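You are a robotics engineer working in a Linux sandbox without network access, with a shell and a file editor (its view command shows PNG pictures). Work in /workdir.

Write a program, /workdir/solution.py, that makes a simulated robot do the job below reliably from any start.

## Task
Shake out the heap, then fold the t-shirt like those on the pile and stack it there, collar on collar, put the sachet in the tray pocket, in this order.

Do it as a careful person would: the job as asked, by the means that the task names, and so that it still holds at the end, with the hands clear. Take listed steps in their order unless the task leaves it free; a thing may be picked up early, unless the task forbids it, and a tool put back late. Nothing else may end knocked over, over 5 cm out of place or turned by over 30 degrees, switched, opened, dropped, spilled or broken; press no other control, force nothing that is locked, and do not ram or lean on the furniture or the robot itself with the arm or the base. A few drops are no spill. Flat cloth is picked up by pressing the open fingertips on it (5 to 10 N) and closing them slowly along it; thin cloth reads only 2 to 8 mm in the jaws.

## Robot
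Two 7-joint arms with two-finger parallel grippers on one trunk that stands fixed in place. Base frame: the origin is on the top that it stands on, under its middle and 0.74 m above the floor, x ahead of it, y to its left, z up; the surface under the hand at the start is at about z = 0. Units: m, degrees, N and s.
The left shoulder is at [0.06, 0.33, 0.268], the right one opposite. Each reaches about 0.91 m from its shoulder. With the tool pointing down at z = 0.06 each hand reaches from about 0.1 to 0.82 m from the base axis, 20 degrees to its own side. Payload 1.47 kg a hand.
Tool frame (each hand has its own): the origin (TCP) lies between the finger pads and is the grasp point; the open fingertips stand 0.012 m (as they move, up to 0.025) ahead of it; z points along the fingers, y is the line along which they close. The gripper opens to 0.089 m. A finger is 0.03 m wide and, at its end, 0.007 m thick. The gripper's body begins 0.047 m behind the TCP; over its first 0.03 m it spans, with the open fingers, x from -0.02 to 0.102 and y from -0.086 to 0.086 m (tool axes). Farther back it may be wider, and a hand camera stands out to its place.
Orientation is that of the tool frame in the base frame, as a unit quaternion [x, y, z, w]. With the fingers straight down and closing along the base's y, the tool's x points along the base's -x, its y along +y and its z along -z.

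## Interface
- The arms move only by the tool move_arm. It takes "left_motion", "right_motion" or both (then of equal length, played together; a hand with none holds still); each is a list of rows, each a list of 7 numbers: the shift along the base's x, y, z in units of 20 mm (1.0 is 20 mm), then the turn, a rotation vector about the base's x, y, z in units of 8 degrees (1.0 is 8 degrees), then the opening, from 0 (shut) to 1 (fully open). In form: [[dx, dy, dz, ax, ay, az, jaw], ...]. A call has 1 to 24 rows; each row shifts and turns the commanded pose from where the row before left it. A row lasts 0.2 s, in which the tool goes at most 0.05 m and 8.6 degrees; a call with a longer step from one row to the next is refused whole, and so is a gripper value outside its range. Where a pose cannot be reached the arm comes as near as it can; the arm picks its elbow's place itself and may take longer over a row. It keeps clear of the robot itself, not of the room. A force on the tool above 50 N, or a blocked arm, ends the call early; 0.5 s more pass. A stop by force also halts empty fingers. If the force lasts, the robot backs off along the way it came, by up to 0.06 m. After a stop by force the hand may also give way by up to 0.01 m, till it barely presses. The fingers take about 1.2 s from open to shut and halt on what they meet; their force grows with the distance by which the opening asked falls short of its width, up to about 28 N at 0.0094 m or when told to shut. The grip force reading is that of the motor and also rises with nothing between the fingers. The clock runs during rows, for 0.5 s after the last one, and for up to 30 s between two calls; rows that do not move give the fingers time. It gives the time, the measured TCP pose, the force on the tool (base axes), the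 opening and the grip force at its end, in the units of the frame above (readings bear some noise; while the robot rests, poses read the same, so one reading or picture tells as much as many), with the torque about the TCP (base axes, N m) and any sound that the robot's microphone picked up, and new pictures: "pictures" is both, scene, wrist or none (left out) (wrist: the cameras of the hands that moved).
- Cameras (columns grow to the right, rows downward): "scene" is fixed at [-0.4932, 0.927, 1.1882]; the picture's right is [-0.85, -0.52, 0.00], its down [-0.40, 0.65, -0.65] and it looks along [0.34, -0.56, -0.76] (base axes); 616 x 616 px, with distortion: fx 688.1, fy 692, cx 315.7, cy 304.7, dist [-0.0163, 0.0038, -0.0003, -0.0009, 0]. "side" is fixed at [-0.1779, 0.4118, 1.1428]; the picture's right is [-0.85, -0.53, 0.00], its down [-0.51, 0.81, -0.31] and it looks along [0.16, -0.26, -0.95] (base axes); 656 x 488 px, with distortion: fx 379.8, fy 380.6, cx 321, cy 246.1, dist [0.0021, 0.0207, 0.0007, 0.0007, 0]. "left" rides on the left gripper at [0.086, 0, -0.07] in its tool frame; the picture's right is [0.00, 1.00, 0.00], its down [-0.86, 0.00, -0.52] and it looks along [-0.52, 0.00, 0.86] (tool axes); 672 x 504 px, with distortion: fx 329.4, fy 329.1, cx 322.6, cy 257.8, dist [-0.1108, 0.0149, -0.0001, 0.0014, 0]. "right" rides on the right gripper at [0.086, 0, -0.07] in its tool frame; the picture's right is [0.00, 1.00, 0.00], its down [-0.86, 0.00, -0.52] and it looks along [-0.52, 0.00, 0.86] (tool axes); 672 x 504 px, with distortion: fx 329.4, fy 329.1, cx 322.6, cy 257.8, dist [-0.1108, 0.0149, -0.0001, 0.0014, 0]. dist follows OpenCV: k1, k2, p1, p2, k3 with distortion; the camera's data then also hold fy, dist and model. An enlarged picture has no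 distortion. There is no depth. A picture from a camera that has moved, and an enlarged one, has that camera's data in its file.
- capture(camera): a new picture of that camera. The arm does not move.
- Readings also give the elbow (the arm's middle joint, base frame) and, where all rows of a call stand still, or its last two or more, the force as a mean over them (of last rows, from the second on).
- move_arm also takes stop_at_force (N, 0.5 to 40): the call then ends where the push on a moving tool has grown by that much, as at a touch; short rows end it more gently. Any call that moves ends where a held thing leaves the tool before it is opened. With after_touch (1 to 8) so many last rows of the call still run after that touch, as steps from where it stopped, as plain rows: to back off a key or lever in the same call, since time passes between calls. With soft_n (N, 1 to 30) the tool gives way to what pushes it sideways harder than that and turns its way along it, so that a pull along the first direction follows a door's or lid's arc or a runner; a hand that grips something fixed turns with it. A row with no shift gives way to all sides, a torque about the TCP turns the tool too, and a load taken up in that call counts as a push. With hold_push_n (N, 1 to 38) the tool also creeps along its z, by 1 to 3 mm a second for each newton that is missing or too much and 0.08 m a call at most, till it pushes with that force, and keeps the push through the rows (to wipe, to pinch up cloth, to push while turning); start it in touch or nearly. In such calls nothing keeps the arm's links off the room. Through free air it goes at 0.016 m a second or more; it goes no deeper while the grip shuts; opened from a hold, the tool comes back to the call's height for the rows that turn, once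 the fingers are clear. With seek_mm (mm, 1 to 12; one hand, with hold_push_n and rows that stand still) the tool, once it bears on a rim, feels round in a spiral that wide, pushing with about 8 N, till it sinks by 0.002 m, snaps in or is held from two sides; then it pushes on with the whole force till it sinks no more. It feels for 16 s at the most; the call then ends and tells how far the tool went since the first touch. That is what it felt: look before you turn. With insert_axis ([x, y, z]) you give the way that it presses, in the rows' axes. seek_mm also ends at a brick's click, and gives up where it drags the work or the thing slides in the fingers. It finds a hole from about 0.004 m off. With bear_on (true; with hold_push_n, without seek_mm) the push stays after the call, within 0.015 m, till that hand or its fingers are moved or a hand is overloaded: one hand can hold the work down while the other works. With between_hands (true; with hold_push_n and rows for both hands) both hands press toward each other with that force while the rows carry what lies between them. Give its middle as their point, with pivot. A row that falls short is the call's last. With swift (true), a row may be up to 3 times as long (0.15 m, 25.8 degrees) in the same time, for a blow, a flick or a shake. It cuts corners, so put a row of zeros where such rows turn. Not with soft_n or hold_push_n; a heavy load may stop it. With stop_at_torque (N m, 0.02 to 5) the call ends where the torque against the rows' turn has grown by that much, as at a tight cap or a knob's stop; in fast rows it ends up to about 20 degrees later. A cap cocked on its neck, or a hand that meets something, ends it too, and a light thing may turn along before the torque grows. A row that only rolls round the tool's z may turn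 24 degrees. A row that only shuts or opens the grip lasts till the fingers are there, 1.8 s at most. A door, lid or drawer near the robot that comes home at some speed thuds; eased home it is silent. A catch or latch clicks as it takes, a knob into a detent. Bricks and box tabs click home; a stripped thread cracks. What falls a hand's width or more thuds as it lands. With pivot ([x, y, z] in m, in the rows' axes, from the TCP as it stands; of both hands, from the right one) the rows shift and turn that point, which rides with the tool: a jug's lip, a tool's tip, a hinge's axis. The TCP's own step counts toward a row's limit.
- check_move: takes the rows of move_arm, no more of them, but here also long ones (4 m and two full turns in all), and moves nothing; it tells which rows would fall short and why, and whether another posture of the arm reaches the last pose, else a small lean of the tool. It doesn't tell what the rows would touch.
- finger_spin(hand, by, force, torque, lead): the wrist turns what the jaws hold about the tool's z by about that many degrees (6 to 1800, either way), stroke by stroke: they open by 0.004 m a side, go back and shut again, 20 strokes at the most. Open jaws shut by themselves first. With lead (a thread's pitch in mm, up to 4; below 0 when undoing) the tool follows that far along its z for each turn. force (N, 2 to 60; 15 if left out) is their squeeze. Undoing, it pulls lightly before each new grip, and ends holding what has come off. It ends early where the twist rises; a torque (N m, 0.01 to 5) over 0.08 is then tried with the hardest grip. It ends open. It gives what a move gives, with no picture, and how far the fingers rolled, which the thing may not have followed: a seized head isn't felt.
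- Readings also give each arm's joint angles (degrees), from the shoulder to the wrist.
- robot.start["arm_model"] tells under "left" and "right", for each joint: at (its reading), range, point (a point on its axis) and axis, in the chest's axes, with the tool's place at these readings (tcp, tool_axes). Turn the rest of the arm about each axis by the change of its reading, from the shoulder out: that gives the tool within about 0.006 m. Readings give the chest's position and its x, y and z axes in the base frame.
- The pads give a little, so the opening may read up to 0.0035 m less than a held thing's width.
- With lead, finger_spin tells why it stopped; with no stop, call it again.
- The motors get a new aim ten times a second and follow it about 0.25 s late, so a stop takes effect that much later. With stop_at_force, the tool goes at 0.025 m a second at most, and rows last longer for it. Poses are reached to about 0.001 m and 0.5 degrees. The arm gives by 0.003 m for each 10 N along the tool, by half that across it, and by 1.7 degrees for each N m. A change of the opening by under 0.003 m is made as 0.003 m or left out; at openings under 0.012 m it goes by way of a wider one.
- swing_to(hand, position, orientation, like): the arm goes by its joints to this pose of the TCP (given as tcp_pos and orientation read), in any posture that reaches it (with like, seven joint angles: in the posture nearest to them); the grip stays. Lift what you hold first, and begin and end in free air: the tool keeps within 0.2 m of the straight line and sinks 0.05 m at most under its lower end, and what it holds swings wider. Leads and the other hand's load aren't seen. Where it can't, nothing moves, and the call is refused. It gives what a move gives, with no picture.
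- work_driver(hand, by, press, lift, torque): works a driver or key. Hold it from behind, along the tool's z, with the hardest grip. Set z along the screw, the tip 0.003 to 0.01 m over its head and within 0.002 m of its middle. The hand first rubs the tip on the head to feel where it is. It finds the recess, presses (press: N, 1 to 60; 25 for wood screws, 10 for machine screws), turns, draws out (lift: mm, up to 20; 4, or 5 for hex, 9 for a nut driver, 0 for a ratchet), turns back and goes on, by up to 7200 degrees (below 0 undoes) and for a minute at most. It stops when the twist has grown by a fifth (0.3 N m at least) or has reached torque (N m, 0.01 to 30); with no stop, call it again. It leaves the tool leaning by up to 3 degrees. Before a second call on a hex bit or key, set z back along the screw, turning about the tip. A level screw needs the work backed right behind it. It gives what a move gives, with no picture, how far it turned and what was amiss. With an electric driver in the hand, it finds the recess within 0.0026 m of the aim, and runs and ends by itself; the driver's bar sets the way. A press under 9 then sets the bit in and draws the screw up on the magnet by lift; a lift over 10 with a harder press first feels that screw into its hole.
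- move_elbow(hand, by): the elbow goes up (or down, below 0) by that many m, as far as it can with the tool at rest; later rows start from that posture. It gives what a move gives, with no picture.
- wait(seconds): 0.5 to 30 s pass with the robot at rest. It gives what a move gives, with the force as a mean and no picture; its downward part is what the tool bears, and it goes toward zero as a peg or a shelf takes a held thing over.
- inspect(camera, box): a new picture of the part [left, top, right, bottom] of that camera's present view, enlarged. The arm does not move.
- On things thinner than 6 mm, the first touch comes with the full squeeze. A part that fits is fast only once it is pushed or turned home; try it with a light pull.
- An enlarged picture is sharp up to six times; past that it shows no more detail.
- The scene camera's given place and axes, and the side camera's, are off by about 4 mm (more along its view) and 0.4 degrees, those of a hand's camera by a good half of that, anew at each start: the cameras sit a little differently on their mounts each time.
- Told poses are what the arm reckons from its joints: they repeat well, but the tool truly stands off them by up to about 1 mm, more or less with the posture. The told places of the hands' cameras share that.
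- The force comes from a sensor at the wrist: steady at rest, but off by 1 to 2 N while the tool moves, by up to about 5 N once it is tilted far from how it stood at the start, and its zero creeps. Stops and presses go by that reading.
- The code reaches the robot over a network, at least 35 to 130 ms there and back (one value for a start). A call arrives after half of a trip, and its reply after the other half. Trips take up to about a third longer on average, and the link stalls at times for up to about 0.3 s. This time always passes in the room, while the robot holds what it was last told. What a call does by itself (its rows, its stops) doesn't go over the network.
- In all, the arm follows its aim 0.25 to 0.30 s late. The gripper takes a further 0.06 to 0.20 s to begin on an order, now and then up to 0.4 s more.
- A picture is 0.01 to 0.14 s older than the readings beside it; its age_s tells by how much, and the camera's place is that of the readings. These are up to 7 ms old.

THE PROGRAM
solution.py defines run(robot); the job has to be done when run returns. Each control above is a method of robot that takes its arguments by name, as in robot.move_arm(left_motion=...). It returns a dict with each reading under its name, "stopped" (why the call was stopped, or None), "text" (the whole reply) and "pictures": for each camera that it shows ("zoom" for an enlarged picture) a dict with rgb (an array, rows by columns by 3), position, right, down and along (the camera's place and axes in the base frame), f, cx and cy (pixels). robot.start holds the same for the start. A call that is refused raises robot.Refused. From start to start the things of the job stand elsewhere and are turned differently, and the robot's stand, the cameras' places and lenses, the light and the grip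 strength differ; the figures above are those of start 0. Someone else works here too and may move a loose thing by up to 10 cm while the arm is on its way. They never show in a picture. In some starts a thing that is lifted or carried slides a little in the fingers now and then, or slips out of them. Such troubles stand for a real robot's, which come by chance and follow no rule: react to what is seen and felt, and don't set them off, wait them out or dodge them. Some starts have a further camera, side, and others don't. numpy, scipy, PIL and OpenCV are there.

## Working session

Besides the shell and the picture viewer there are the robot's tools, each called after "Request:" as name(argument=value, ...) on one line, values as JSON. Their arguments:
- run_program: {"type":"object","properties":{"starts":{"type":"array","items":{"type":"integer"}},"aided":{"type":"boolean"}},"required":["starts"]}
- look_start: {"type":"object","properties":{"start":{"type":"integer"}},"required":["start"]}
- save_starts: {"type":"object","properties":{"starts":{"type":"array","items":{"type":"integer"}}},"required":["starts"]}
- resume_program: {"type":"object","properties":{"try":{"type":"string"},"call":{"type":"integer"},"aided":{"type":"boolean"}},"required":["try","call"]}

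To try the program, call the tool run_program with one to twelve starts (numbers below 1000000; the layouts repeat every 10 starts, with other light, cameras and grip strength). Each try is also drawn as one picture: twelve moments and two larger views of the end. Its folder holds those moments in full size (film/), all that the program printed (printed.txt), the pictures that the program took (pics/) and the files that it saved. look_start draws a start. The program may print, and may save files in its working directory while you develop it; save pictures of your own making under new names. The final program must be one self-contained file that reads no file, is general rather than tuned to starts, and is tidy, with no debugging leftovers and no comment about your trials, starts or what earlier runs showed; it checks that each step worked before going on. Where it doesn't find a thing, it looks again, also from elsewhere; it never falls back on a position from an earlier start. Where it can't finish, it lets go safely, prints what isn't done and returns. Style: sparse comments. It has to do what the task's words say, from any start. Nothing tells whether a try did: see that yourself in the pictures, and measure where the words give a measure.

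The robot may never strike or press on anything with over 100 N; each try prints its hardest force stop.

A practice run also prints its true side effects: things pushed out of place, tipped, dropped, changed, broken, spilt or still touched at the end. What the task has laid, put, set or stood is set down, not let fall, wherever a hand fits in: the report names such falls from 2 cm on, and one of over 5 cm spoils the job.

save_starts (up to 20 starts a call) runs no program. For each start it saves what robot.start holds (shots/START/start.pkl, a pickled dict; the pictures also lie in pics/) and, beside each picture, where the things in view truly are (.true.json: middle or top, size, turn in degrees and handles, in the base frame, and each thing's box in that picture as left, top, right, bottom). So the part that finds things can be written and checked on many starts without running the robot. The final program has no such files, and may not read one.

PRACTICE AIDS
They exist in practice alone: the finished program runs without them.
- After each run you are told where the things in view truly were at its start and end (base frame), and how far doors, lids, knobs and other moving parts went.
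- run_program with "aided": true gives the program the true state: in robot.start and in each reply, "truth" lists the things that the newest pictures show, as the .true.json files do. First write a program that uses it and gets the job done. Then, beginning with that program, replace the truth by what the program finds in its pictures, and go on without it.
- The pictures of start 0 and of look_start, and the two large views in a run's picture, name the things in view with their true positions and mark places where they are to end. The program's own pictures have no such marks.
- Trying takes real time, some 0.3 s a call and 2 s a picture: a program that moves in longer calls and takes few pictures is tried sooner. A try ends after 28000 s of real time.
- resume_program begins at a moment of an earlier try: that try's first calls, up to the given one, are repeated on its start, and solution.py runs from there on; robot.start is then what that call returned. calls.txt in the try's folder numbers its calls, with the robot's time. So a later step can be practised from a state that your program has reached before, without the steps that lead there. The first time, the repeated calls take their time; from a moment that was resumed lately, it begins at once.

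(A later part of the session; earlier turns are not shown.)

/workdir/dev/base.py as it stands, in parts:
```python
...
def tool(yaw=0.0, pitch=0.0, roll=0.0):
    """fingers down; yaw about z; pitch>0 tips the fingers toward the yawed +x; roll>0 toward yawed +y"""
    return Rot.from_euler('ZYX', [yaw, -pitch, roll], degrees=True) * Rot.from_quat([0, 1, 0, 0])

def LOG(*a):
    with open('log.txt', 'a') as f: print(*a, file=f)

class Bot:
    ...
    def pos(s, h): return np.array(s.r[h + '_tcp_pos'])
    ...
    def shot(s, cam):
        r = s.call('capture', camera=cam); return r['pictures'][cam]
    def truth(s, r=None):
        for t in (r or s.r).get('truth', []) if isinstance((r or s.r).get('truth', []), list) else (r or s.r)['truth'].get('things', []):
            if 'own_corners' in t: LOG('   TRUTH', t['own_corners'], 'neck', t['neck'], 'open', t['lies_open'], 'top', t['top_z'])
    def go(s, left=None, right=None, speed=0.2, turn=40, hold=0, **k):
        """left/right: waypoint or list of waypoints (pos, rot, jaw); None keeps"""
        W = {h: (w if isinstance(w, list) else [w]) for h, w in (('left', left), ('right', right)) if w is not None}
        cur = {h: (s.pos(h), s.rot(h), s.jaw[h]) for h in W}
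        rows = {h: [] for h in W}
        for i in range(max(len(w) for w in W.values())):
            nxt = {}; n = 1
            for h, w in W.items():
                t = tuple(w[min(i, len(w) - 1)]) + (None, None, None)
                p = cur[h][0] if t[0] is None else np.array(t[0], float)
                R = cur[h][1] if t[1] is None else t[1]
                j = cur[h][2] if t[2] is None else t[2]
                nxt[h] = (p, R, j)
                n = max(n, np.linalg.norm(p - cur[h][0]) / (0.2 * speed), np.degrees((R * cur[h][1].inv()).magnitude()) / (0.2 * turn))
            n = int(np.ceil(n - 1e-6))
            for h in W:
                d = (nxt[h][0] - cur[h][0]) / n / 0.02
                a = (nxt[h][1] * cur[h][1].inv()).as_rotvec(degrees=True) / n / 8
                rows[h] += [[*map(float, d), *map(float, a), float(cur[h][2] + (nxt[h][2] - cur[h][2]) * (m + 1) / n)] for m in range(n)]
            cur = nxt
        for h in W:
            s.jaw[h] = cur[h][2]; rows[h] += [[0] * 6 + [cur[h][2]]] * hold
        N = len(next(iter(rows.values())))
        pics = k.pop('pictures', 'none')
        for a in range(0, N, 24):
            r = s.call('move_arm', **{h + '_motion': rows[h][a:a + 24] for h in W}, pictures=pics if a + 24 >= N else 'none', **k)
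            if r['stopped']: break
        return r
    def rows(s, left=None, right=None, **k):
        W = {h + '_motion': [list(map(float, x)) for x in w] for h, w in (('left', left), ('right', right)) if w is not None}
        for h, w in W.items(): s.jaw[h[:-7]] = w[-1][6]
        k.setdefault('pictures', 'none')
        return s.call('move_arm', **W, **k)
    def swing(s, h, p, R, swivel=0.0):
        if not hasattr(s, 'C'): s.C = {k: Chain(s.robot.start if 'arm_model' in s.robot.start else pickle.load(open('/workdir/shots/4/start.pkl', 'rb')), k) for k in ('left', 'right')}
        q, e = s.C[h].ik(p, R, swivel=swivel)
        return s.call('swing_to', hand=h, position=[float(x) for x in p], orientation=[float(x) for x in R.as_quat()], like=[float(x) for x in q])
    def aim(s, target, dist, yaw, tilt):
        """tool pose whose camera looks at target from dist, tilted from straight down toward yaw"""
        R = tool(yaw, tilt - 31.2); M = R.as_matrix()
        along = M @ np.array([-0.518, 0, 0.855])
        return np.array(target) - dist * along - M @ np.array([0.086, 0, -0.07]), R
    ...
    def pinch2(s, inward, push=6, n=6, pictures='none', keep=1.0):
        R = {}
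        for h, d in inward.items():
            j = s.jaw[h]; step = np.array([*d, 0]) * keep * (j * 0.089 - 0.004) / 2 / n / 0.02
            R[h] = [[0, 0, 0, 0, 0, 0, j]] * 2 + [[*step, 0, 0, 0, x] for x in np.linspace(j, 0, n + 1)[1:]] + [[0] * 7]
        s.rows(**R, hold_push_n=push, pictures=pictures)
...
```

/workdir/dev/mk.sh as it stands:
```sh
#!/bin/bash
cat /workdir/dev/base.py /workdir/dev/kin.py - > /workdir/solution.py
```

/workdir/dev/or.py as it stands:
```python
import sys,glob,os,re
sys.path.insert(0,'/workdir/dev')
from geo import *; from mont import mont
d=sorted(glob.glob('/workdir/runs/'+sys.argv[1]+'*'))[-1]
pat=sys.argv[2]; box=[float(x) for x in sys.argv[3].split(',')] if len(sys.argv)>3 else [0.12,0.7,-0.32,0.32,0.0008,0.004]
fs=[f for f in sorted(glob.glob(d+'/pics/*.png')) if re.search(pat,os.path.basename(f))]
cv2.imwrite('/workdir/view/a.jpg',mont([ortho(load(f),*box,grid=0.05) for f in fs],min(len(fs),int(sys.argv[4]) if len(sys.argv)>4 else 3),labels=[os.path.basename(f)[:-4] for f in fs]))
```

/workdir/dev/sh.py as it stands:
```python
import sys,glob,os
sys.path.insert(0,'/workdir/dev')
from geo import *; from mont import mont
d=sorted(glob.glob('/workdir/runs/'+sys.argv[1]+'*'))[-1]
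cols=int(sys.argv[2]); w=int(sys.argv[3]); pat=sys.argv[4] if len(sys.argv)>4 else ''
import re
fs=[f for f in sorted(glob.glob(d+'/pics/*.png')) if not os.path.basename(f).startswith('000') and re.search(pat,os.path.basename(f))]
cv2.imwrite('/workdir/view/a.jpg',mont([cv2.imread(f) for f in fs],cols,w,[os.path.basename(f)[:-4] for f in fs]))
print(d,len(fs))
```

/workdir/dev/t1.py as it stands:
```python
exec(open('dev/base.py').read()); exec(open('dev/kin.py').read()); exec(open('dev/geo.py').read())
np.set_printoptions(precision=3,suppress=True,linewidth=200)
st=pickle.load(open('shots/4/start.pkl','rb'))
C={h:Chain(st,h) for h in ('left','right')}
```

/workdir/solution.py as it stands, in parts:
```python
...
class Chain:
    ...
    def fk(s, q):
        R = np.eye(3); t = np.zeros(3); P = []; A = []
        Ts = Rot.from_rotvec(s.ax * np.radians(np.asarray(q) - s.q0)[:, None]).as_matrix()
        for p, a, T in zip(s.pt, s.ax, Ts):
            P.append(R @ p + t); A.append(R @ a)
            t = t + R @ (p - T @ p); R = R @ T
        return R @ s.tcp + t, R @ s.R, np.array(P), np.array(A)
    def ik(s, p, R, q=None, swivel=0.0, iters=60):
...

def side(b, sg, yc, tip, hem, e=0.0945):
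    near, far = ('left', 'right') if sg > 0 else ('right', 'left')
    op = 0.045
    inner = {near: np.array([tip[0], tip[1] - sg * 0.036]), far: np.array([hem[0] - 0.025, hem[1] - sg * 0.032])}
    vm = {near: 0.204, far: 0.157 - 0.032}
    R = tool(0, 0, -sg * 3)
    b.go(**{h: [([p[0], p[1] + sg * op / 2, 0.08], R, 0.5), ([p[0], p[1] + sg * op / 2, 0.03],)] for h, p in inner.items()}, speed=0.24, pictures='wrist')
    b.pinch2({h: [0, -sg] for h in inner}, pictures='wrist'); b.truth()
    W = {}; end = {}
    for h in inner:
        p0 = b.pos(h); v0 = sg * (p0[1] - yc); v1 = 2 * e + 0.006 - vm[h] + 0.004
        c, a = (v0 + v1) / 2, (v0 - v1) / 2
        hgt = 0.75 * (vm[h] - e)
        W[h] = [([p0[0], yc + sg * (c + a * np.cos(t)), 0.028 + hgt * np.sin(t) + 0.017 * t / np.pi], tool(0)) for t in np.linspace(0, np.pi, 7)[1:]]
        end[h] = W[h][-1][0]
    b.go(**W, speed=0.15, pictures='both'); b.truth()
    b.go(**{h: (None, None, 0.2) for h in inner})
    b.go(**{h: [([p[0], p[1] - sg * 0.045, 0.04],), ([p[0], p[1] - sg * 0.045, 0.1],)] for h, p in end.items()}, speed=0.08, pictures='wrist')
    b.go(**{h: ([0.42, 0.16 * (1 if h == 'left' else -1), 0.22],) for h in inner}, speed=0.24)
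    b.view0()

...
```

```bash
cd /workdir; python3 - <<'E'
s=open('dev/base.py').read()
s=s.replace("            if r['stopped']: break\n        return r\n","            if r['stopped']: break\n        if not r['stopped']:\n            for h in W:\n                if np.linalg.norm(s.pos(h) - cur[h][0]) > 0.015: LOG(r['text']); raise RuntimeError('short ' + h)\n        return r\n")
open('dev/base.py','w').write(s)
s=open('solution.py').read()
t=s[s.index('def side(b'):]
t=t.replace("near, far = ('left', 'right') if sg > 0 else ('right', 'left')","far, near = ('left', 'right') if sg > 0 else ('right', 'left')")
t=t.replace("    b.go(**{h: [([p[0], p[1] + sg * op / 2, 0.08]","    b.swing(far, [0.56, sg * 0.19, 0.14], R, swivel=-25)\n    b.swing(near, [0.31, sg * 0.05, 0.14], R)\n    b.go(**{h: [([p[0], p[1] + sg * op / 2, 0.08]")
t=t.replace("    b.go(**{h: ([0.42, 0.16 * (1 if h == 'left' else -1), 0.22],) for h in inner}, speed=0.24)","    b.go(**{far: ([0.52, sg * 0.16, 0.2],), near: ([0.32, -sg * 0.16, 0.2],)}, speed=0.24)")
open('dev/exp.py','w').write(t)
exec(open('dev/t1.py').read())
for sw in (-25,0,25):
  for h,y in (('left',.17),('right',-.17)):
    q,e=C[h].ik([0.6,y,0.03],tool(0),swivel=sw); print(h,sw,q,C[h].fk(q)[2][3])
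E
```

```text
left -25 [  38.807   36.124  -24.754  105.185   21.114   43.267 -173.   ] [0.238 0.215 0.477]
right -25 [  38.787   36.089  -24.754  105.219   21.098   43.253 -173.   ] [ 0.238 -0.215  0.477]
left 0 [  16.508   33.172    0.002  105.871    0.002   40.965 -163.496] [0.256 0.272 0.485]
right 0 [  16.486   33.13     0.002  105.912   -0.      40.95  -163.503] [ 0.256 -0.272  0.485]
left 25 [  -5.999   36.19    24.998  105.17   -21.327   43.316 -149.522] [0.272 0.33  0.476]
right 25 [  -6.025   36.138   24.998  105.218  -21.309   43.295 -149.535] [ 0.272 -0.33   0.477]
```

```bash
cd /workdir; sed -i 's/swivel=-25/swivel=30/' dev/exp.py; dev/mk.sh < dev/exp.py
```

```text
(no output)
```

Request:
resume_program(try="006_start4", call=22, aided=true)

```text
start 4: the program ran to its end; ended at 102 s after 20 calls; force stops 0; side effects: none; picture: runs/008_start4/film.png
truly, at the start (base frame, m): blue t-shirt middle [0.336, -0.162, 0.028], its own corners (two of the hem, then the upper outer ends) [[0.272, -0.146, 0.002], [0.304, -0.233, 0.002], [0.335, -0.259, 0.001], [0.289, -0.081, 0.001]], the middle of its top edge [0.436, -0.179, 0.002], 20% lying open; sachet middle [0.11, -0.163, 0.011], turned -64.0 degrees; tray pocket top [-0.014, 0.571, 0.008], turned 93.0 degrees; crank wheel middle [0.434, 0.2, 0.775], turned -90.0 degrees; lid board middle [0.519, 0.135, 0.746], turned -90.0 degrees
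truly, at the end (base frame, m): blue t-shirt middle [0.402, -0.01, 0.009], its own corners (two of the hem, then the upper outer ends) [[0.625, 0.033, 0.017], [0.621, -0.04, 0.012], [0.312, 0.019, 0.008], [0.324, -0.028, 0.013]], the middle of its top edge [0.199, -0.015, 0.002], 52% lying open; sachet middle [0.11, -0.163, 0.011], turned -64.0 degrees; tray pocket top [-0.014, 0.571, 0.008], turned 93.0 degrees; crank wheel middle [0.434, 0.2, 0.775], turned -90.0 degrees; lid board middle [0.519, 0.135, 0.746], turned -90.0 degrees
```

```bash
cd /workdir; cut -c1-150 runs/008*/log.txt | grep -v '^     [lr] '; grep -A2 "stop=stopped" runs/008*/log.txt; python3 dev/sh.py 008 6 330 'left|right'
```

```text
#1 swing_to t=62.3 real=5.4 stop=None
#2 swing_to t=66.6 real=5.6 stop=None
#3 swing_to t=68.2 real=2.1 stop=None
#4 swing_to t=70.4 real=3.4 stop=None
#5 move_arm t=73.0 real=16.0 stop=None
#6 move_arm t=75.3 real=27.6 stop=None
   TRUTH [[0.622, 0.156, 0.009], [0.625, -0.135, 0.016], [0.312, -0.21, 0.005], [0.326, 0.176, 0.001]] neck [0.198, -0.014, 0.002] open 0.91 top 0.034
#7 move_arm t=78.5 real=41.6 stop=None
   TRUTH [[0.622, 0.157, 0.009], [0.625, -0.082, 0.03], [0.312, 0.001, 0.019], [0.326, 0.176, 0.001]] neck [0.199, -0.015, 0.002] open 0.73 top 0.043
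#8 move_arm t=79.7 real=9.6 stop=None
#9 move_arm t=81.8 real=18.5 stop=None
#10 move_arm t=83.2 real=1.7 stop=None
#11 move_arm t=84.7 real=4.3 stop=None
   TRUTH [[0.622, 0.157, 0.009], [0.621, -0.041, 0.012], [0.313, 0.018, 0.012], [0.326, 0.176, 0.001]] neck [0.199, -0.015, 0.002] open 0.72 top 0.043
#12 swing_to t=86.6 real=3.0 stop=None
#13 swing_to t=88.6 real=2.4 stop=None
#14 move_arm t=90.5 real=8.1 stop=None
#15 move_arm t=92.9 real=23.9 stop=None
   TRUTH [[0.622, 0.132, 0.015], [0.621, -0.041, 0.012], [0.313, 0.018, 0.012], [0.327, 0.165, 0.001]] neck [0.199, -0.015, 0.002] open 0.7 top 0.043
#16 move_arm t=95.9 real=27.6 stop=None
   TRUTH [[0.621, 0.08, 0.03], [0.621, -0.04, 0.012], [0.312, 0.02, 0.007], [0.327, -0.009, 0.014]] neck [0.199, -0.015, 0.002] open 0.52 top 0.045
#17 move_arm t=97.1 real=10.3 stop=None
#18 move_arm t=99.1 real=14.6 stop=None
#19 move_arm t=100.5 real=1.7 stop=None
#20 move_arm t=102.2 real=3.5 stop=None
   TRUTH [[0.625, 0.033, 0.017], [0.621, -0.04, 0.012], [0.312, 0.019, 0.008], [0.324, -0.028, 0.013]] neck [0.199, -0.015, 0.002] open 0.52 top 0.043
/workdir/runs/008_start4 22
```

View /workdir/view/a.jpg

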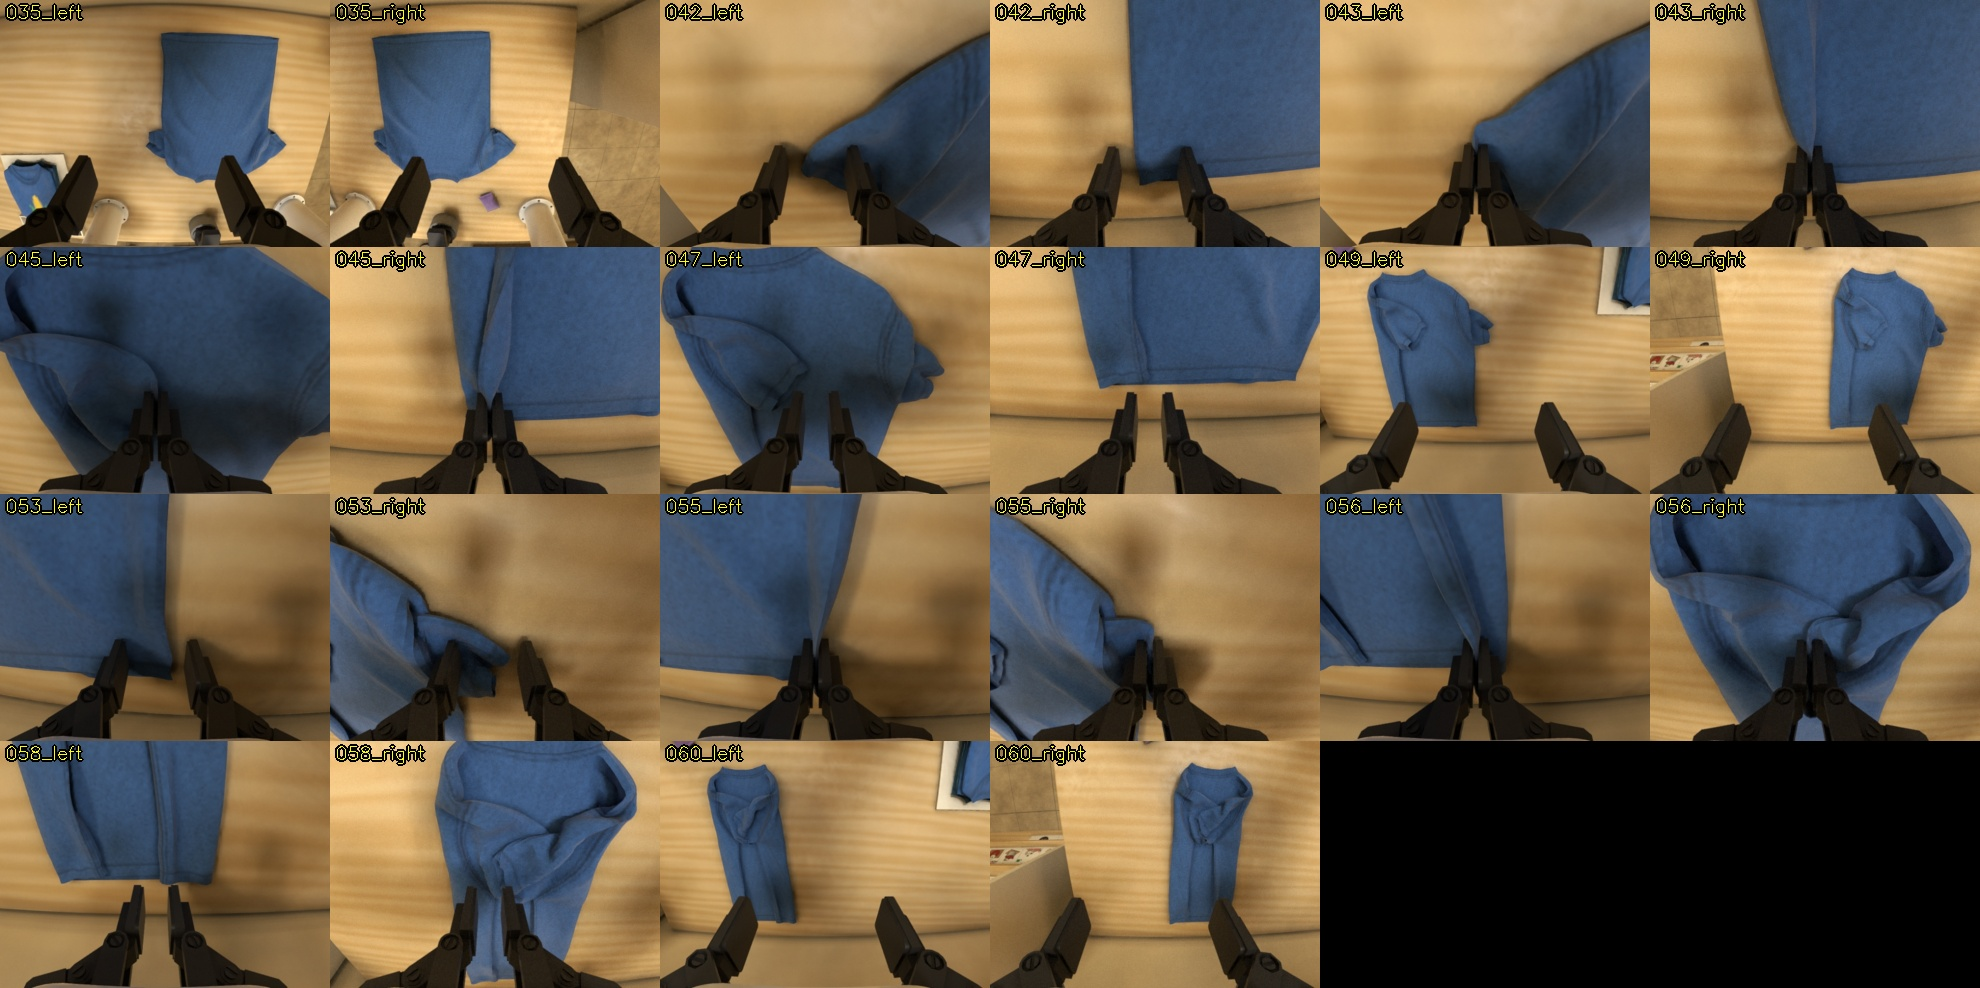

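```bash
cd /workdir; python3 dev/or.py 008 '(049_right|060_left|060_right)' 0.15,0.67,-0.2,0.22,0.0007,0.012;  tail -22 runs/008*/calls.txt | tail -3
```

```text
40 99.1 s move_arm
41 100.5 s move_arm
42 102.2 s move_arm
```

View /workdir/view/a.jpg

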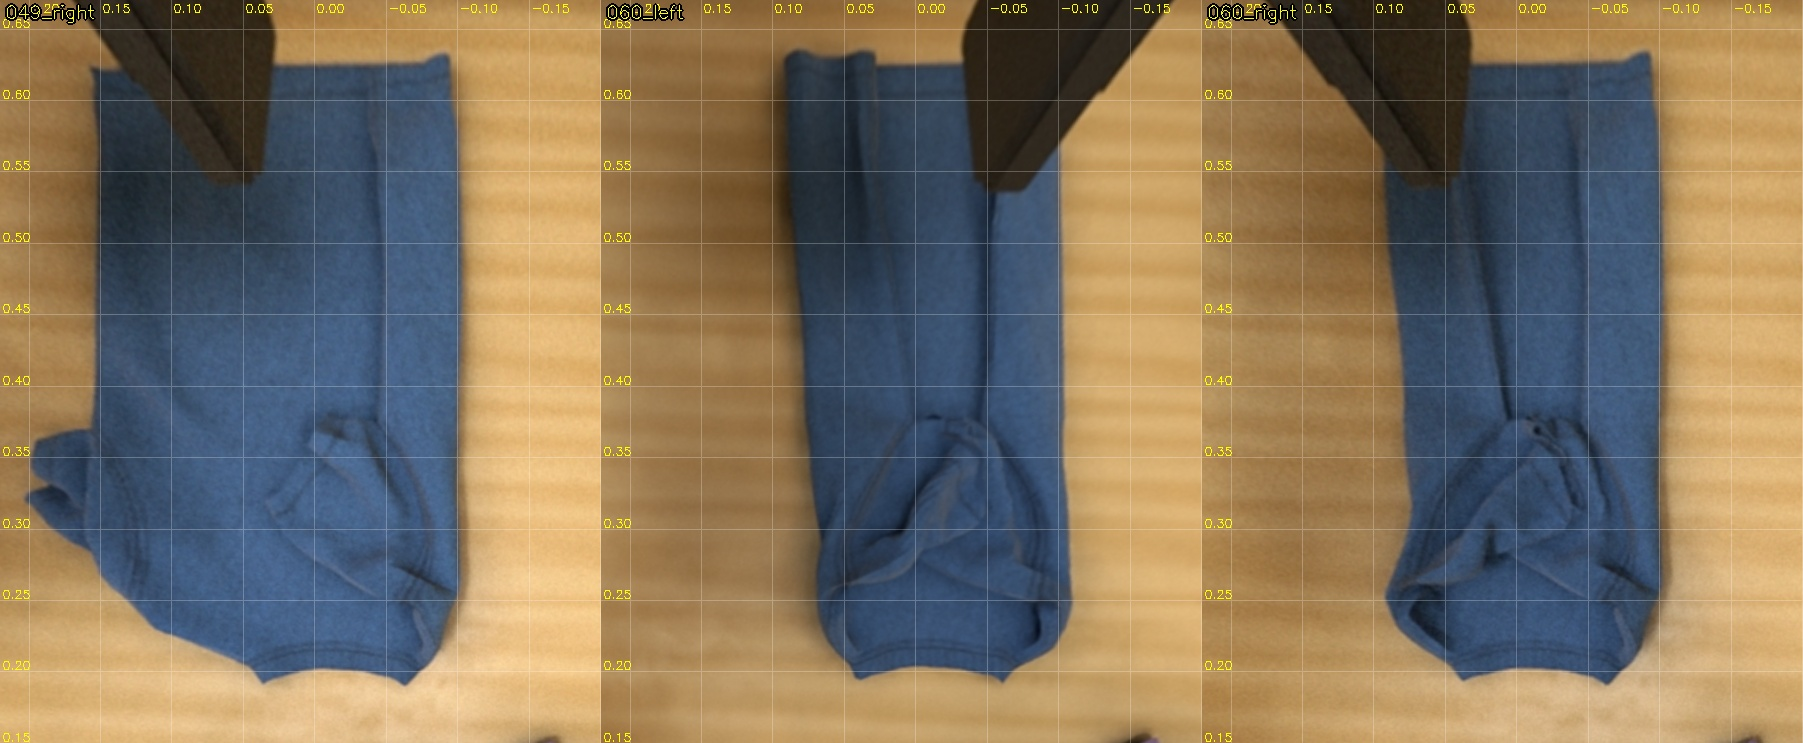

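```bash
cd /workdir; dev/mk.sh <<'E'

def run(robot):
    b = Bot(robot)
    yc, hem, neck = -0.006, 0.624, 0.19
    w = 0.066; op = 0.055
    S = {'left': 1, 'right': -1}; Y = {'left': 270, 'right': 90}
    for h, s in S.items(): b.swing(h, [0.45, s * 0.16, 0.25], tool(Y[h]))
    xi = hem - 0.043
    b.go(**{h: [([xi + op / 2, yc + s * w, 0.09], tool(Y[h]), op / 0.089), ([xi + op / 2, yc + s * w, 0.033],)] for h, s in S.items()}, speed=0.2, pictures='wrist')
    b.pinch2({h: [-1, 0] for h in S}, pictures='wrist'); b.truth()
    xf = neck + 0.224
    x0 = b.pos('left')[0]; x1 = 2 * xf - xi + 0.015
    c, a = (x0 + x1) / 2, (x0 - x1) / 2
    b.go(**{h: [([c + a * np.cos(t), yc + s * w, 0.028 + 0.12 * np.sin(t) + 0.032 * t / np.pi],) for t in np.linspace(0, np.pi, 9)[1:]] for h, s in S.items()}, speed=0.2, pictures='both'); b.truth()
    b.go(**{h: (None, None, 0.25) for h in S})
    b.go(**{h: [([x1 - 0.055, yc + s * w, 0.055],), ([x1 - 0.055, yc + s * w, 0.12],)] for h, s in S.items()}, speed=0.08, pictures='wrist')
    b.go(**{h: ([0.3, s * 0.15, 0.22], None, 1) for h, s in S.items()}, speed=0.24, pictures='both'); b.truth()
    b.swing('right', *b.aim([0.3, 0, 0.02], 0.3, 90, 65)); b.shot('right')
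    b.swing('right', [0.35, -0.28, 0.3], tool(90))
    op = 0.075
    xi = neck + 0.012 + 0.06
    R = tool(270)
    b.go(left=[([xi - op / 2, yc, 0.11], R, op / 0.089), ([xi - op / 2, yc, 0.033],)], pictures='wrist')
    b.pinch2({'left': [1, 0]}, push=8, n=8, pictures='wrist'); b.truth()
    b.go(left=[([0.27, yc, 0.12],), ([0.35, yc, 0.22],), ([0.38, yc + 0.03, 0.32],)], speed=0.15, pictures='both'); b.truth()
    b.swing('right', *b.aim([0.38, 0.03, 0.2], 0.33, 65, 80)); b.shot('right')
E
```

```text
(no output)
```

Request:
resume_program(try="008_start4", call=42, aided=true)

```text
start 4: the program ran to its end; ended at 142 s after 16 calls; force stops 0; side effects: cookout tee is still touched; picture: runs/009_start4/film.png
truly, at the start (base frame, m): blue t-shirt middle [0.336, -0.162, 0.028], its own corners (two of the hem, then the upper outer ends) [[0.272, -0.146, 0.002], [0.304, -0.233, 0.002], [0.335, -0.259, 0.001], [0.289, -0.081, 0.001]], the middle of its top edge [0.436, -0.179, 0.002], 20% lying open; sachet middle [0.11, -0.163, 0.011], turned -64.0 degrees; tray pocket top [-0.014, 0.571, 0.008], turned 93.0 degrees; crank wheel middle [0.434, 0.2, 0.775], turned -90.0 degrees; lid board middle [0.519, 0.135, 0.746], turned -90.0 degrees
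truly, at the end (base frame, m): blue t-shirt middle [0.385, 0.023, 0.21], its own corners (two of the hem, then the upper outer ends) [[0.352, 0.04, 0.292], [0.358, 0.013, 0.289], [0.392, 0.051, 0.217], [0.396, 0.004, 0.208]], the middle of its top edge [0.379, 0.019, 0.265], 13% lying open; sachet middle [0.11, -0.163, 0.011], turned -64.0 degrees; tray pocket top [-0.014, 0.571, 0.008], turned 93.0 degrees
```

```bash
cd /workdir; cut -c1-110 runs/009*/log.txt | grep -v 'swing' | cut -c1-150 | tail -42; python3 dev/sh.py 009 5 400 ''
```

```text
     l [0.4498, 0.1597, 0.2505] w=0.0887 g=0.1 F=[-0.1, 0.0, 0.0] q=[21.8, -9.1, 1.7, 123.1, 0.3, 66.1, 113.5]
     r [0.45, -0.1597, 0.2506] w=0.0887 g=0.0 F=[0.0, 0.4, 0.4] q=[18.8, -9.0, 4.5, 122.9, 0.8, 66.3, 113.1]
#3 move_arm t=116.8 real=9.4 stop=None
     l [0.6089, 0.0601, 0.0328] w=0.0547 g=0.1 F=[0.2, 0.2, -0.3] q=[24.5, 40.8, 2.0, 92.1, -1.6, 46.9, 117.1]
     r [0.6087, -0.0721, 0.0326] w=0.0547 g=0.1 F=[0.3, 0.0, -0.4] q=[24.9, 39.7, 0.3, 94.0, -0.5, 45.9, 115.5
#4 move_arm t=119.2 real=28.2 stop=None
     l [0.5857, 0.0595, 0.0292] w=0.0044 g=23.0 F=[1.6, 0.2, 4.9] q=[25.8, 37.6, 1.7, 98.5, -1.9, 43.7, 118.6]
     r [0.5853, -0.0721, 0.0292] w=0.0051 g=20.2 F=[1.2, 1.0, 4.4] q=[25.8, 36.4, 0.4, 100.7, -0.4, 42.2, 116.
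   TRUTH [[0.599, 0.043, 0.019], [0.595, -0.051, 0.02], [0.314, 0.019, 0.008], [0.326, -0.028, 0.013]] neck [0
#5 move_arm t=123.0 real=38.8 stop=None
     l [0.2595, 0.0613, 0.0558] w=0.0041 g=27.7 F=[0.1, -0.2, 0.1] q=[37.8, -5.5, 16.1, 156.2, 2.9, 29.2, 141.
     r [0.2595, -0.0727, 0.0559] w=0.0051 g=18.9 F=[-0.4, 0.2, 0.0] q=[38.1, -7.4, 14.9, 158.4, 3.5, 28.5, 139
   TRUTH [[0.272, 0.042, 0.047], [0.269, -0.051, 0.047], [0.312, 0.019, 0.007], [0.322, -0.027, 0.012]] neck [
#6 move_arm t=124.2 real=9.9 stop=None
     l [0.2596, 0.0613, 0.0555] w=0.0221 g=0.1 F=[-0.1, 0.1, -0.1] q=[37.9, -5.4, 16.1, 156.2, 2.9, 29.2, 141.
     r [0.2595, -0.0727, 0.0557] w=0.0221 g=0.1 F=[0.1, 0.4, 0.1] q=[38.1, -7.4, 14.9, 158.5, 3.5, 28.4, 139.6
#7 move_arm t=126.5 real=18.9 stop=None
     l [0.2068, 0.0596, 0.1202] w=0.0221 g=0.1 F=[0.0, 0.1, -0.2] q=[43.6, -23.3, 18.8, 157.9, 10.3, 44.8, 143
     r [0.207, -0.072, 0.1201] w=0.0221 g=0.0 F=[-0.1, -0.2, 0.0] q=[44.0, -26.1, 17.6, 160.2, 10.5, 44.8, 142
#8 move_arm t=127.9 real=5.8 stop=None
     l [0.3005, 0.1508, 0.2199] w=0.0887 g=0.1 F=[0.0, 0.3, -0.5] q=[34.5, -33.7, 1.8, 148.6, 1.3, 65.2, 125.4
     r [0.2999, -0.15, 0.2197] w=0.0884 g=0.2 F=[0.1, 0.5, 0.0] q=[35.2, -34.1, 1.3, 149.0, 1.1, 64.7, 125.5]
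   TRUTH [[0.207, 0.035, 0.009], [0.208, -0.05, 0.006], [0.312, 0.019, 0.007], [0.323, -0.027, 0.011]] neck [0
     r [0.3003, -0.1614, 0.1367] w=0.0884 g=0.0 F=[0.1, 0.0, 0.6] q=[16.7, -34.6, -0.1, 169.0, 48.0, 46.1, 72.
#10 capture t=None real=1.1 stop=None
     r [0.3507, -0.2801, 0.3007] w=0.0884 g=0.0 F=[0.1, 0.1, -0.4] q=[9.0, -36.5, 0.5, 137.2, 0.3, 79.2, 99.3]
#12 move_arm t=134.0 real=6.0 stop=None
     l [0.2234, -0.0068, 0.0329] w=0.0751 g=0.1 F=[-0.1, 0.1, -0.1] q=[40.0, 6.0, 23.4, 148.7, -5.5, 26.0, 158
#13 move_arm t=136.8 real=26.3 stop=None
     l [0.2597, -0.0079, 0.029] w=0.0065 g=10.1 F=[-2.4, -0.4, 7.4] q=[37.6, 9.3, 20.8, 145.3, -7.5, 26.0, 154
   TRUTH [[0.225, 0.021, 0.006], [0.231, -0.041, 0.005], [0.315, 0.019, 0.007], [0.325, -0.028, 0.011]] neck [
#14 move_arm t=140.0 real=30.8 stop=None
     l [0.3795, 0.0259, 0.3165] w=0.0048 g=27.2 F=[0.0, 0.2, -1.0] q=[28.3, -7.7, 14.2, 110.5, 1.9, 77.1, 132.
   TRUTH [[0.352, 0.04, 0.291], [0.358, 0.013, 0.289], [0.394, 0.051, 0.217], [0.399, 0.004, 0.208]] neck [0.3
     r [0.2895, -0.1656, 0.2766] w=0.0884 g=0.0 F=[0.4, -0.2, 1.2] q=[8.3, -75.0, 0.7, 173.1, 47.1, 60.0, 107.
#16 capture t=None real=1.9 stop=None
/workdir/runs/009_start4 20
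```

View /workdir/view/a.jpg

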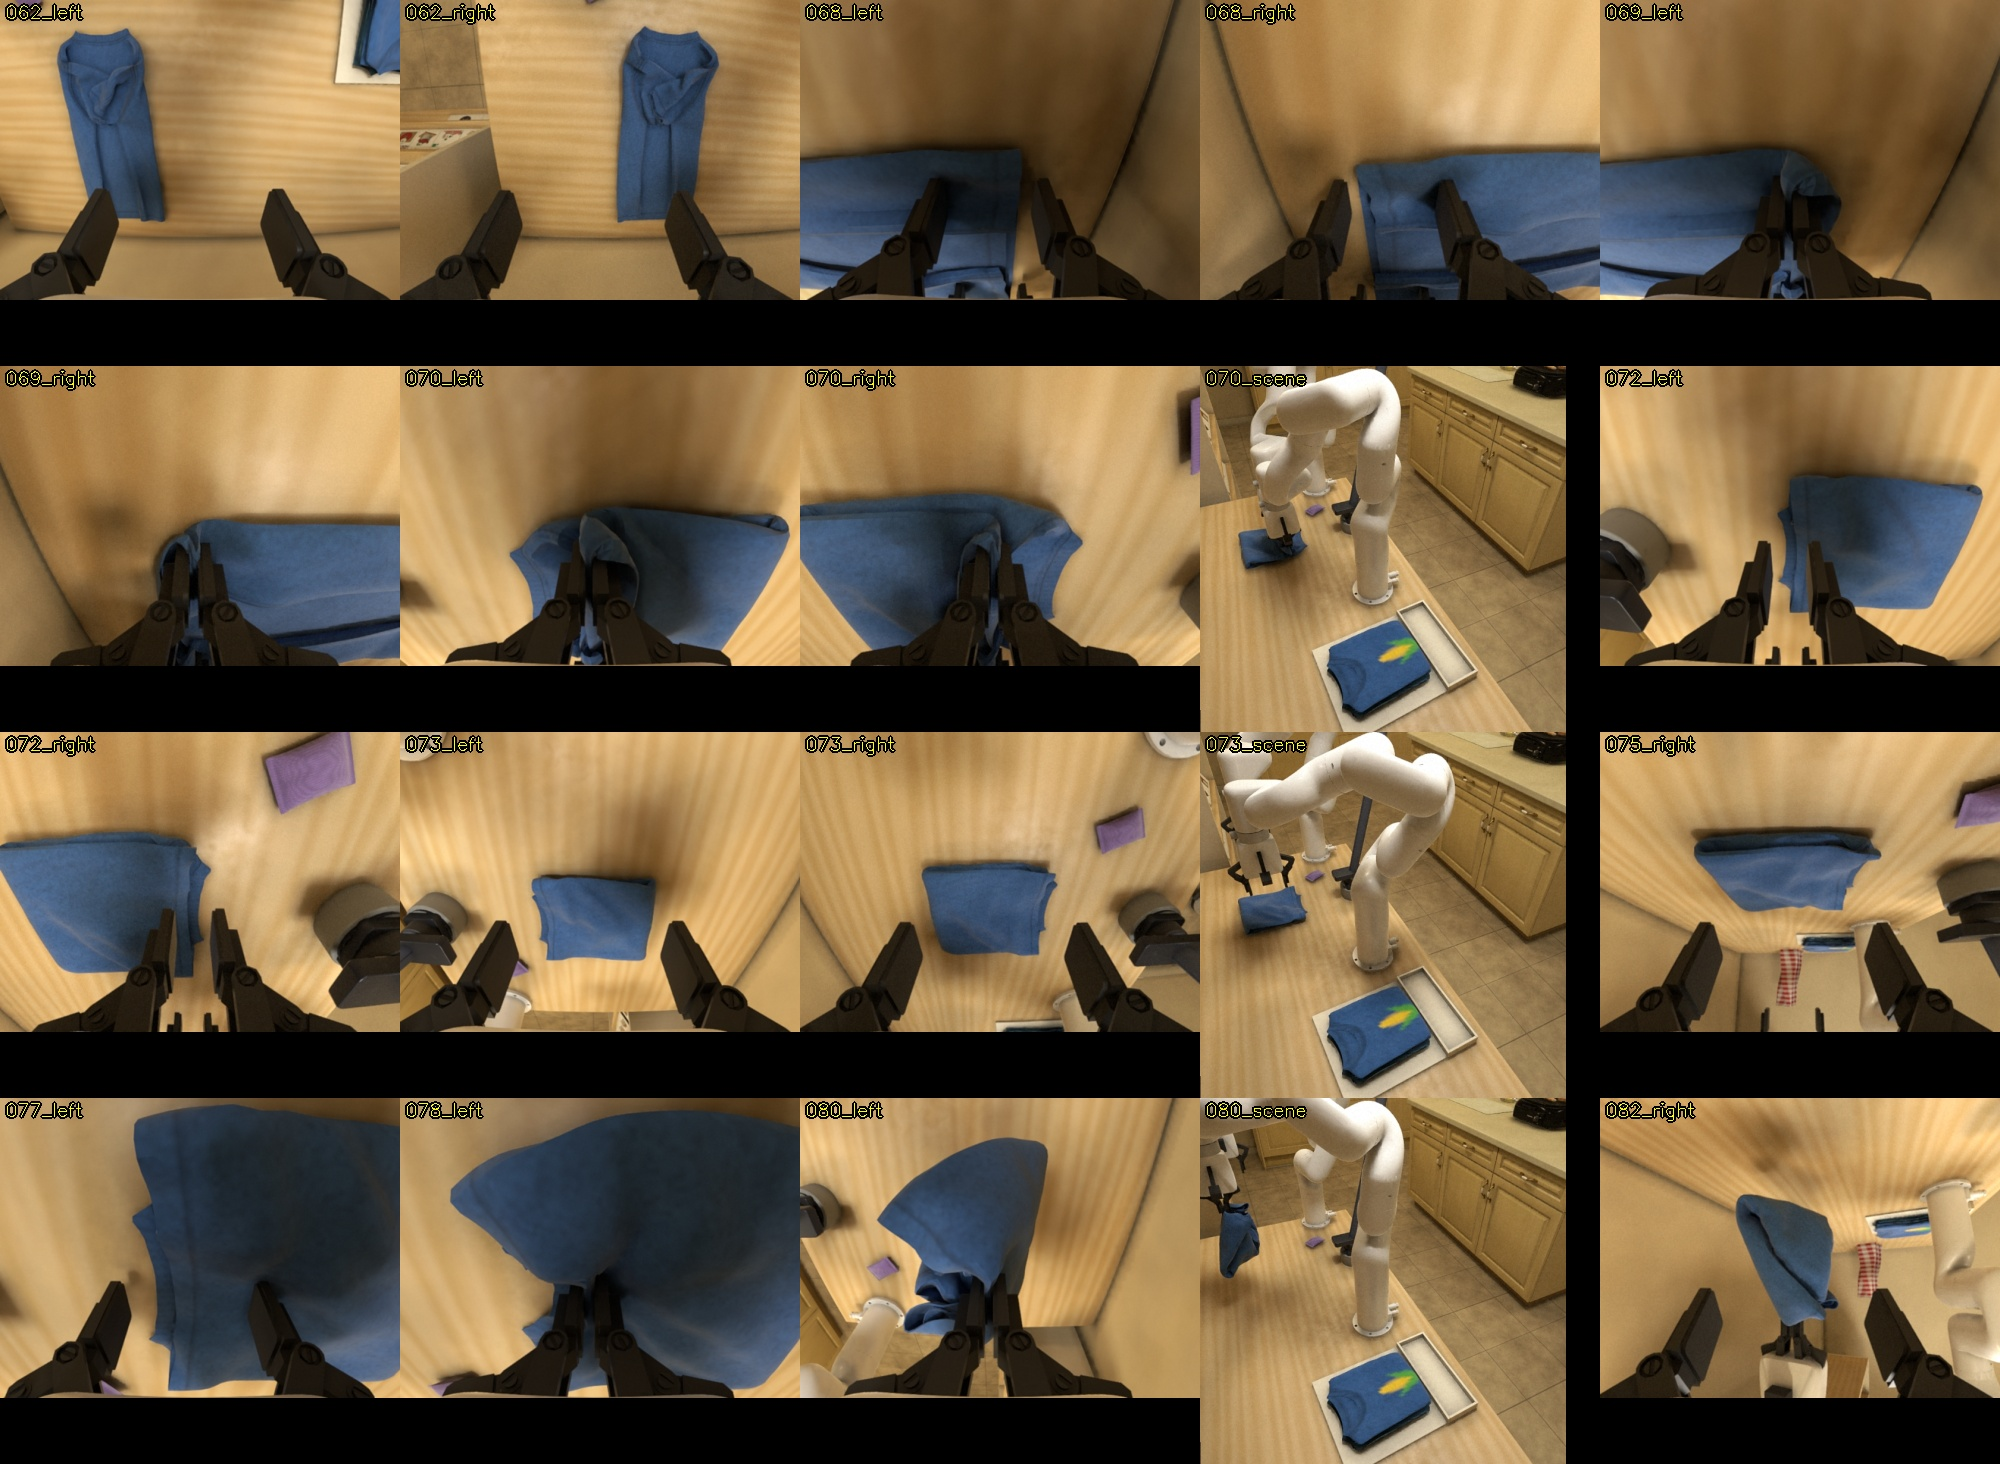

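```bash
cd /workdir; grep TRUTH runs/009*/log.txt | cut -c1-220; dev/mk.sh <<'E'

def run(robot):
    b = Bot(robot); b.jaw['left'] = 0
    c = np.array([0.152, 0.577]); a = np.radians(4); u = np.array([np.cos(a), np.sin(a)])
    P = lambda s, z: [*(c + s * u), z]
    b.go(left=[([0.36, 0.42, 0.32], tool(272)), (P(0.05, 0.32), tool(274)), (P(-0.10, 0.30),)], speed=0.2, pictures='both'); b.truth()
    b.go(left=[(P(-0.09, 0.25),), (P(-0.03, 0.21), tool(274, 0, -10)), (P(0.04, 0.14), tool(274, 0, -20)), (P(0.07, 0.085), tool(274, 0, -30))], speed=0.12, pictures='both'); b.truth()
    b.go(left=(None, None, 0.3))
    b.go(left=[(P(0.14, 0.085),), (P(0.15, 0.15),)], speed=0.08, pictures='both'); b.truth()
    p, R = b.aim([0.14, 0.57, 0.05], 0.3, 180, 10); b.jaw['left'] = 1
    b.go(left=(p, R), pictures='wrist')
    p, R = b.aim([0.15, 0.57, 0.05], 0.3, 180, 65); b.go(left=(p, R), pictures='wrist'); b.truth()
E
```

```text
   TRUTH [[0.599, 0.043, 0.019], [0.595, -0.051, 0.02], [0.314, 0.019, 0.008], [0.326, -0.028, 0.013]] neck [0.2, -0.015, 0.002] open 0.49 top 0.043
   TRUTH [[0.272, 0.042, 0.047], [0.269, -0.051, 0.047], [0.312, 0.019, 0.007], [0.322, -0.027, 0.012]] neck [0.2, -0.015, 0.002] open 0.26 top 0.057
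   TRUTH [[0.207, 0.035, 0.009], [0.208, -0.05, 0.006], [0.312, 0.019, 0.007], [0.323, -0.027, 0.011]] neck [0.201, -0.014, 0.002] open 0.28 top 0.037
   TRUTH [[0.225, 0.021, 0.006], [0.231, -0.041, 0.005], [0.315, 0.019, 0.007], [0.325, -0.028, 0.011]] neck [0.235, -0.014, 0.002] open 0.26 top 0.038
   TRUTH [[0.352, 0.04, 0.291], [0.358, 0.013, 0.289], [0.394, 0.051, 0.217], [0.399, 0.004, 0.208]] neck [0.379, 0.019, 0.264] open 0.14 top 0.312
```

Request:
resume_program(try="009_start4", call=56, aided=true)

```text
start 4: the program ran to its end; ended at 157 s after 6 calls; force stops 0; side effects: none; picture: runs/010_start4/film.png
truly, at the start (base frame, m): blue t-shirt middle [0.336, -0.162, 0.028], its own corners (two of the hem, then the upper outer ends) [[0.272, -0.146, 0.002], [0.304, -0.233, 0.002], [0.335, -0.259, 0.001], [0.289, -0.081, 0.001]], the middle of its top edge [0.436, -0.179, 0.002], 20% lying open; sachet middle [0.11, -0.163, 0.011], turned -64.0 degrees; tray pocket top [-0.014, 0.571, 0.008], turned 93.0 degrees; crank wheel middle [0.434, 0.2, 0.775], turned -90.0 degrees; lid board middle [0.519, 0.135, 0.746], turned -90.0 degrees
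truly, at the end (base frame, m): blue t-shirt middle [0.151, 0.573, 0.069], its own corners (two of the hem, then the upper outer ends) [[0.198, 0.584, 0.079], [0.257, 0.574, 0.06], [0.141, 0.583, 0.075], [0.143, 0.575, 0.061]], the middle of its top edge [0.183, 0.57, 0.065], 26% lying open; sachet middle [0.11, -0.163, 0.011], turned -64.0 degrees; tray pocket top [-0.014, 0.571, 0.008], turned 93.0 degrees; folded t-shirt middle [0.152, 0.577, 0.039], turned -86.0 degrees; folded t-shirt middle [0.162, 0.581, 0.018], turned -88.0 degrees; linen tray middle [0.111, 0.577, 0.013], turned -87.0 degrees
```

```bash
cd /workdir; grep TRUTH runs/010*/log.txt | cut -c1-220; python3 dev/sh.py 010 5 400 ''
```

```text
   TRUTH [[0.026, 0.579, 0.277], [0.03, 0.553, 0.273], [0.053, 0.594, 0.197], [0.061, 0.548, 0.188]] neck [0.05, 0.562, 0.248] open 0.12 top 0.295
   TRUTH [[0.198, 0.584, 0.083], [0.197, 0.559, 0.09], [0.143, 0.584, 0.075], [0.144, 0.575, 0.061]] neck [0.187, 0.572, 0.066] open 0.2 top 0.124
   TRUTH [[0.198, 0.584, 0.079], [0.257, 0.574, 0.06], [0.141, 0.583, 0.075], [0.143, 0.575, 0.061]] neck [0.183, 0.57, 0.065] open 0.26 top 0.116
   TRUTH [[0.198, 0.584, 0.079], [0.257, 0.574, 0.06], [0.141, 0.583, 0.075], [0.143, 0.575, 0.061]] neck [0.183, 0.57, 0.065] open 0.26 top 0.116
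/workdir/runs/010_start4 10
```

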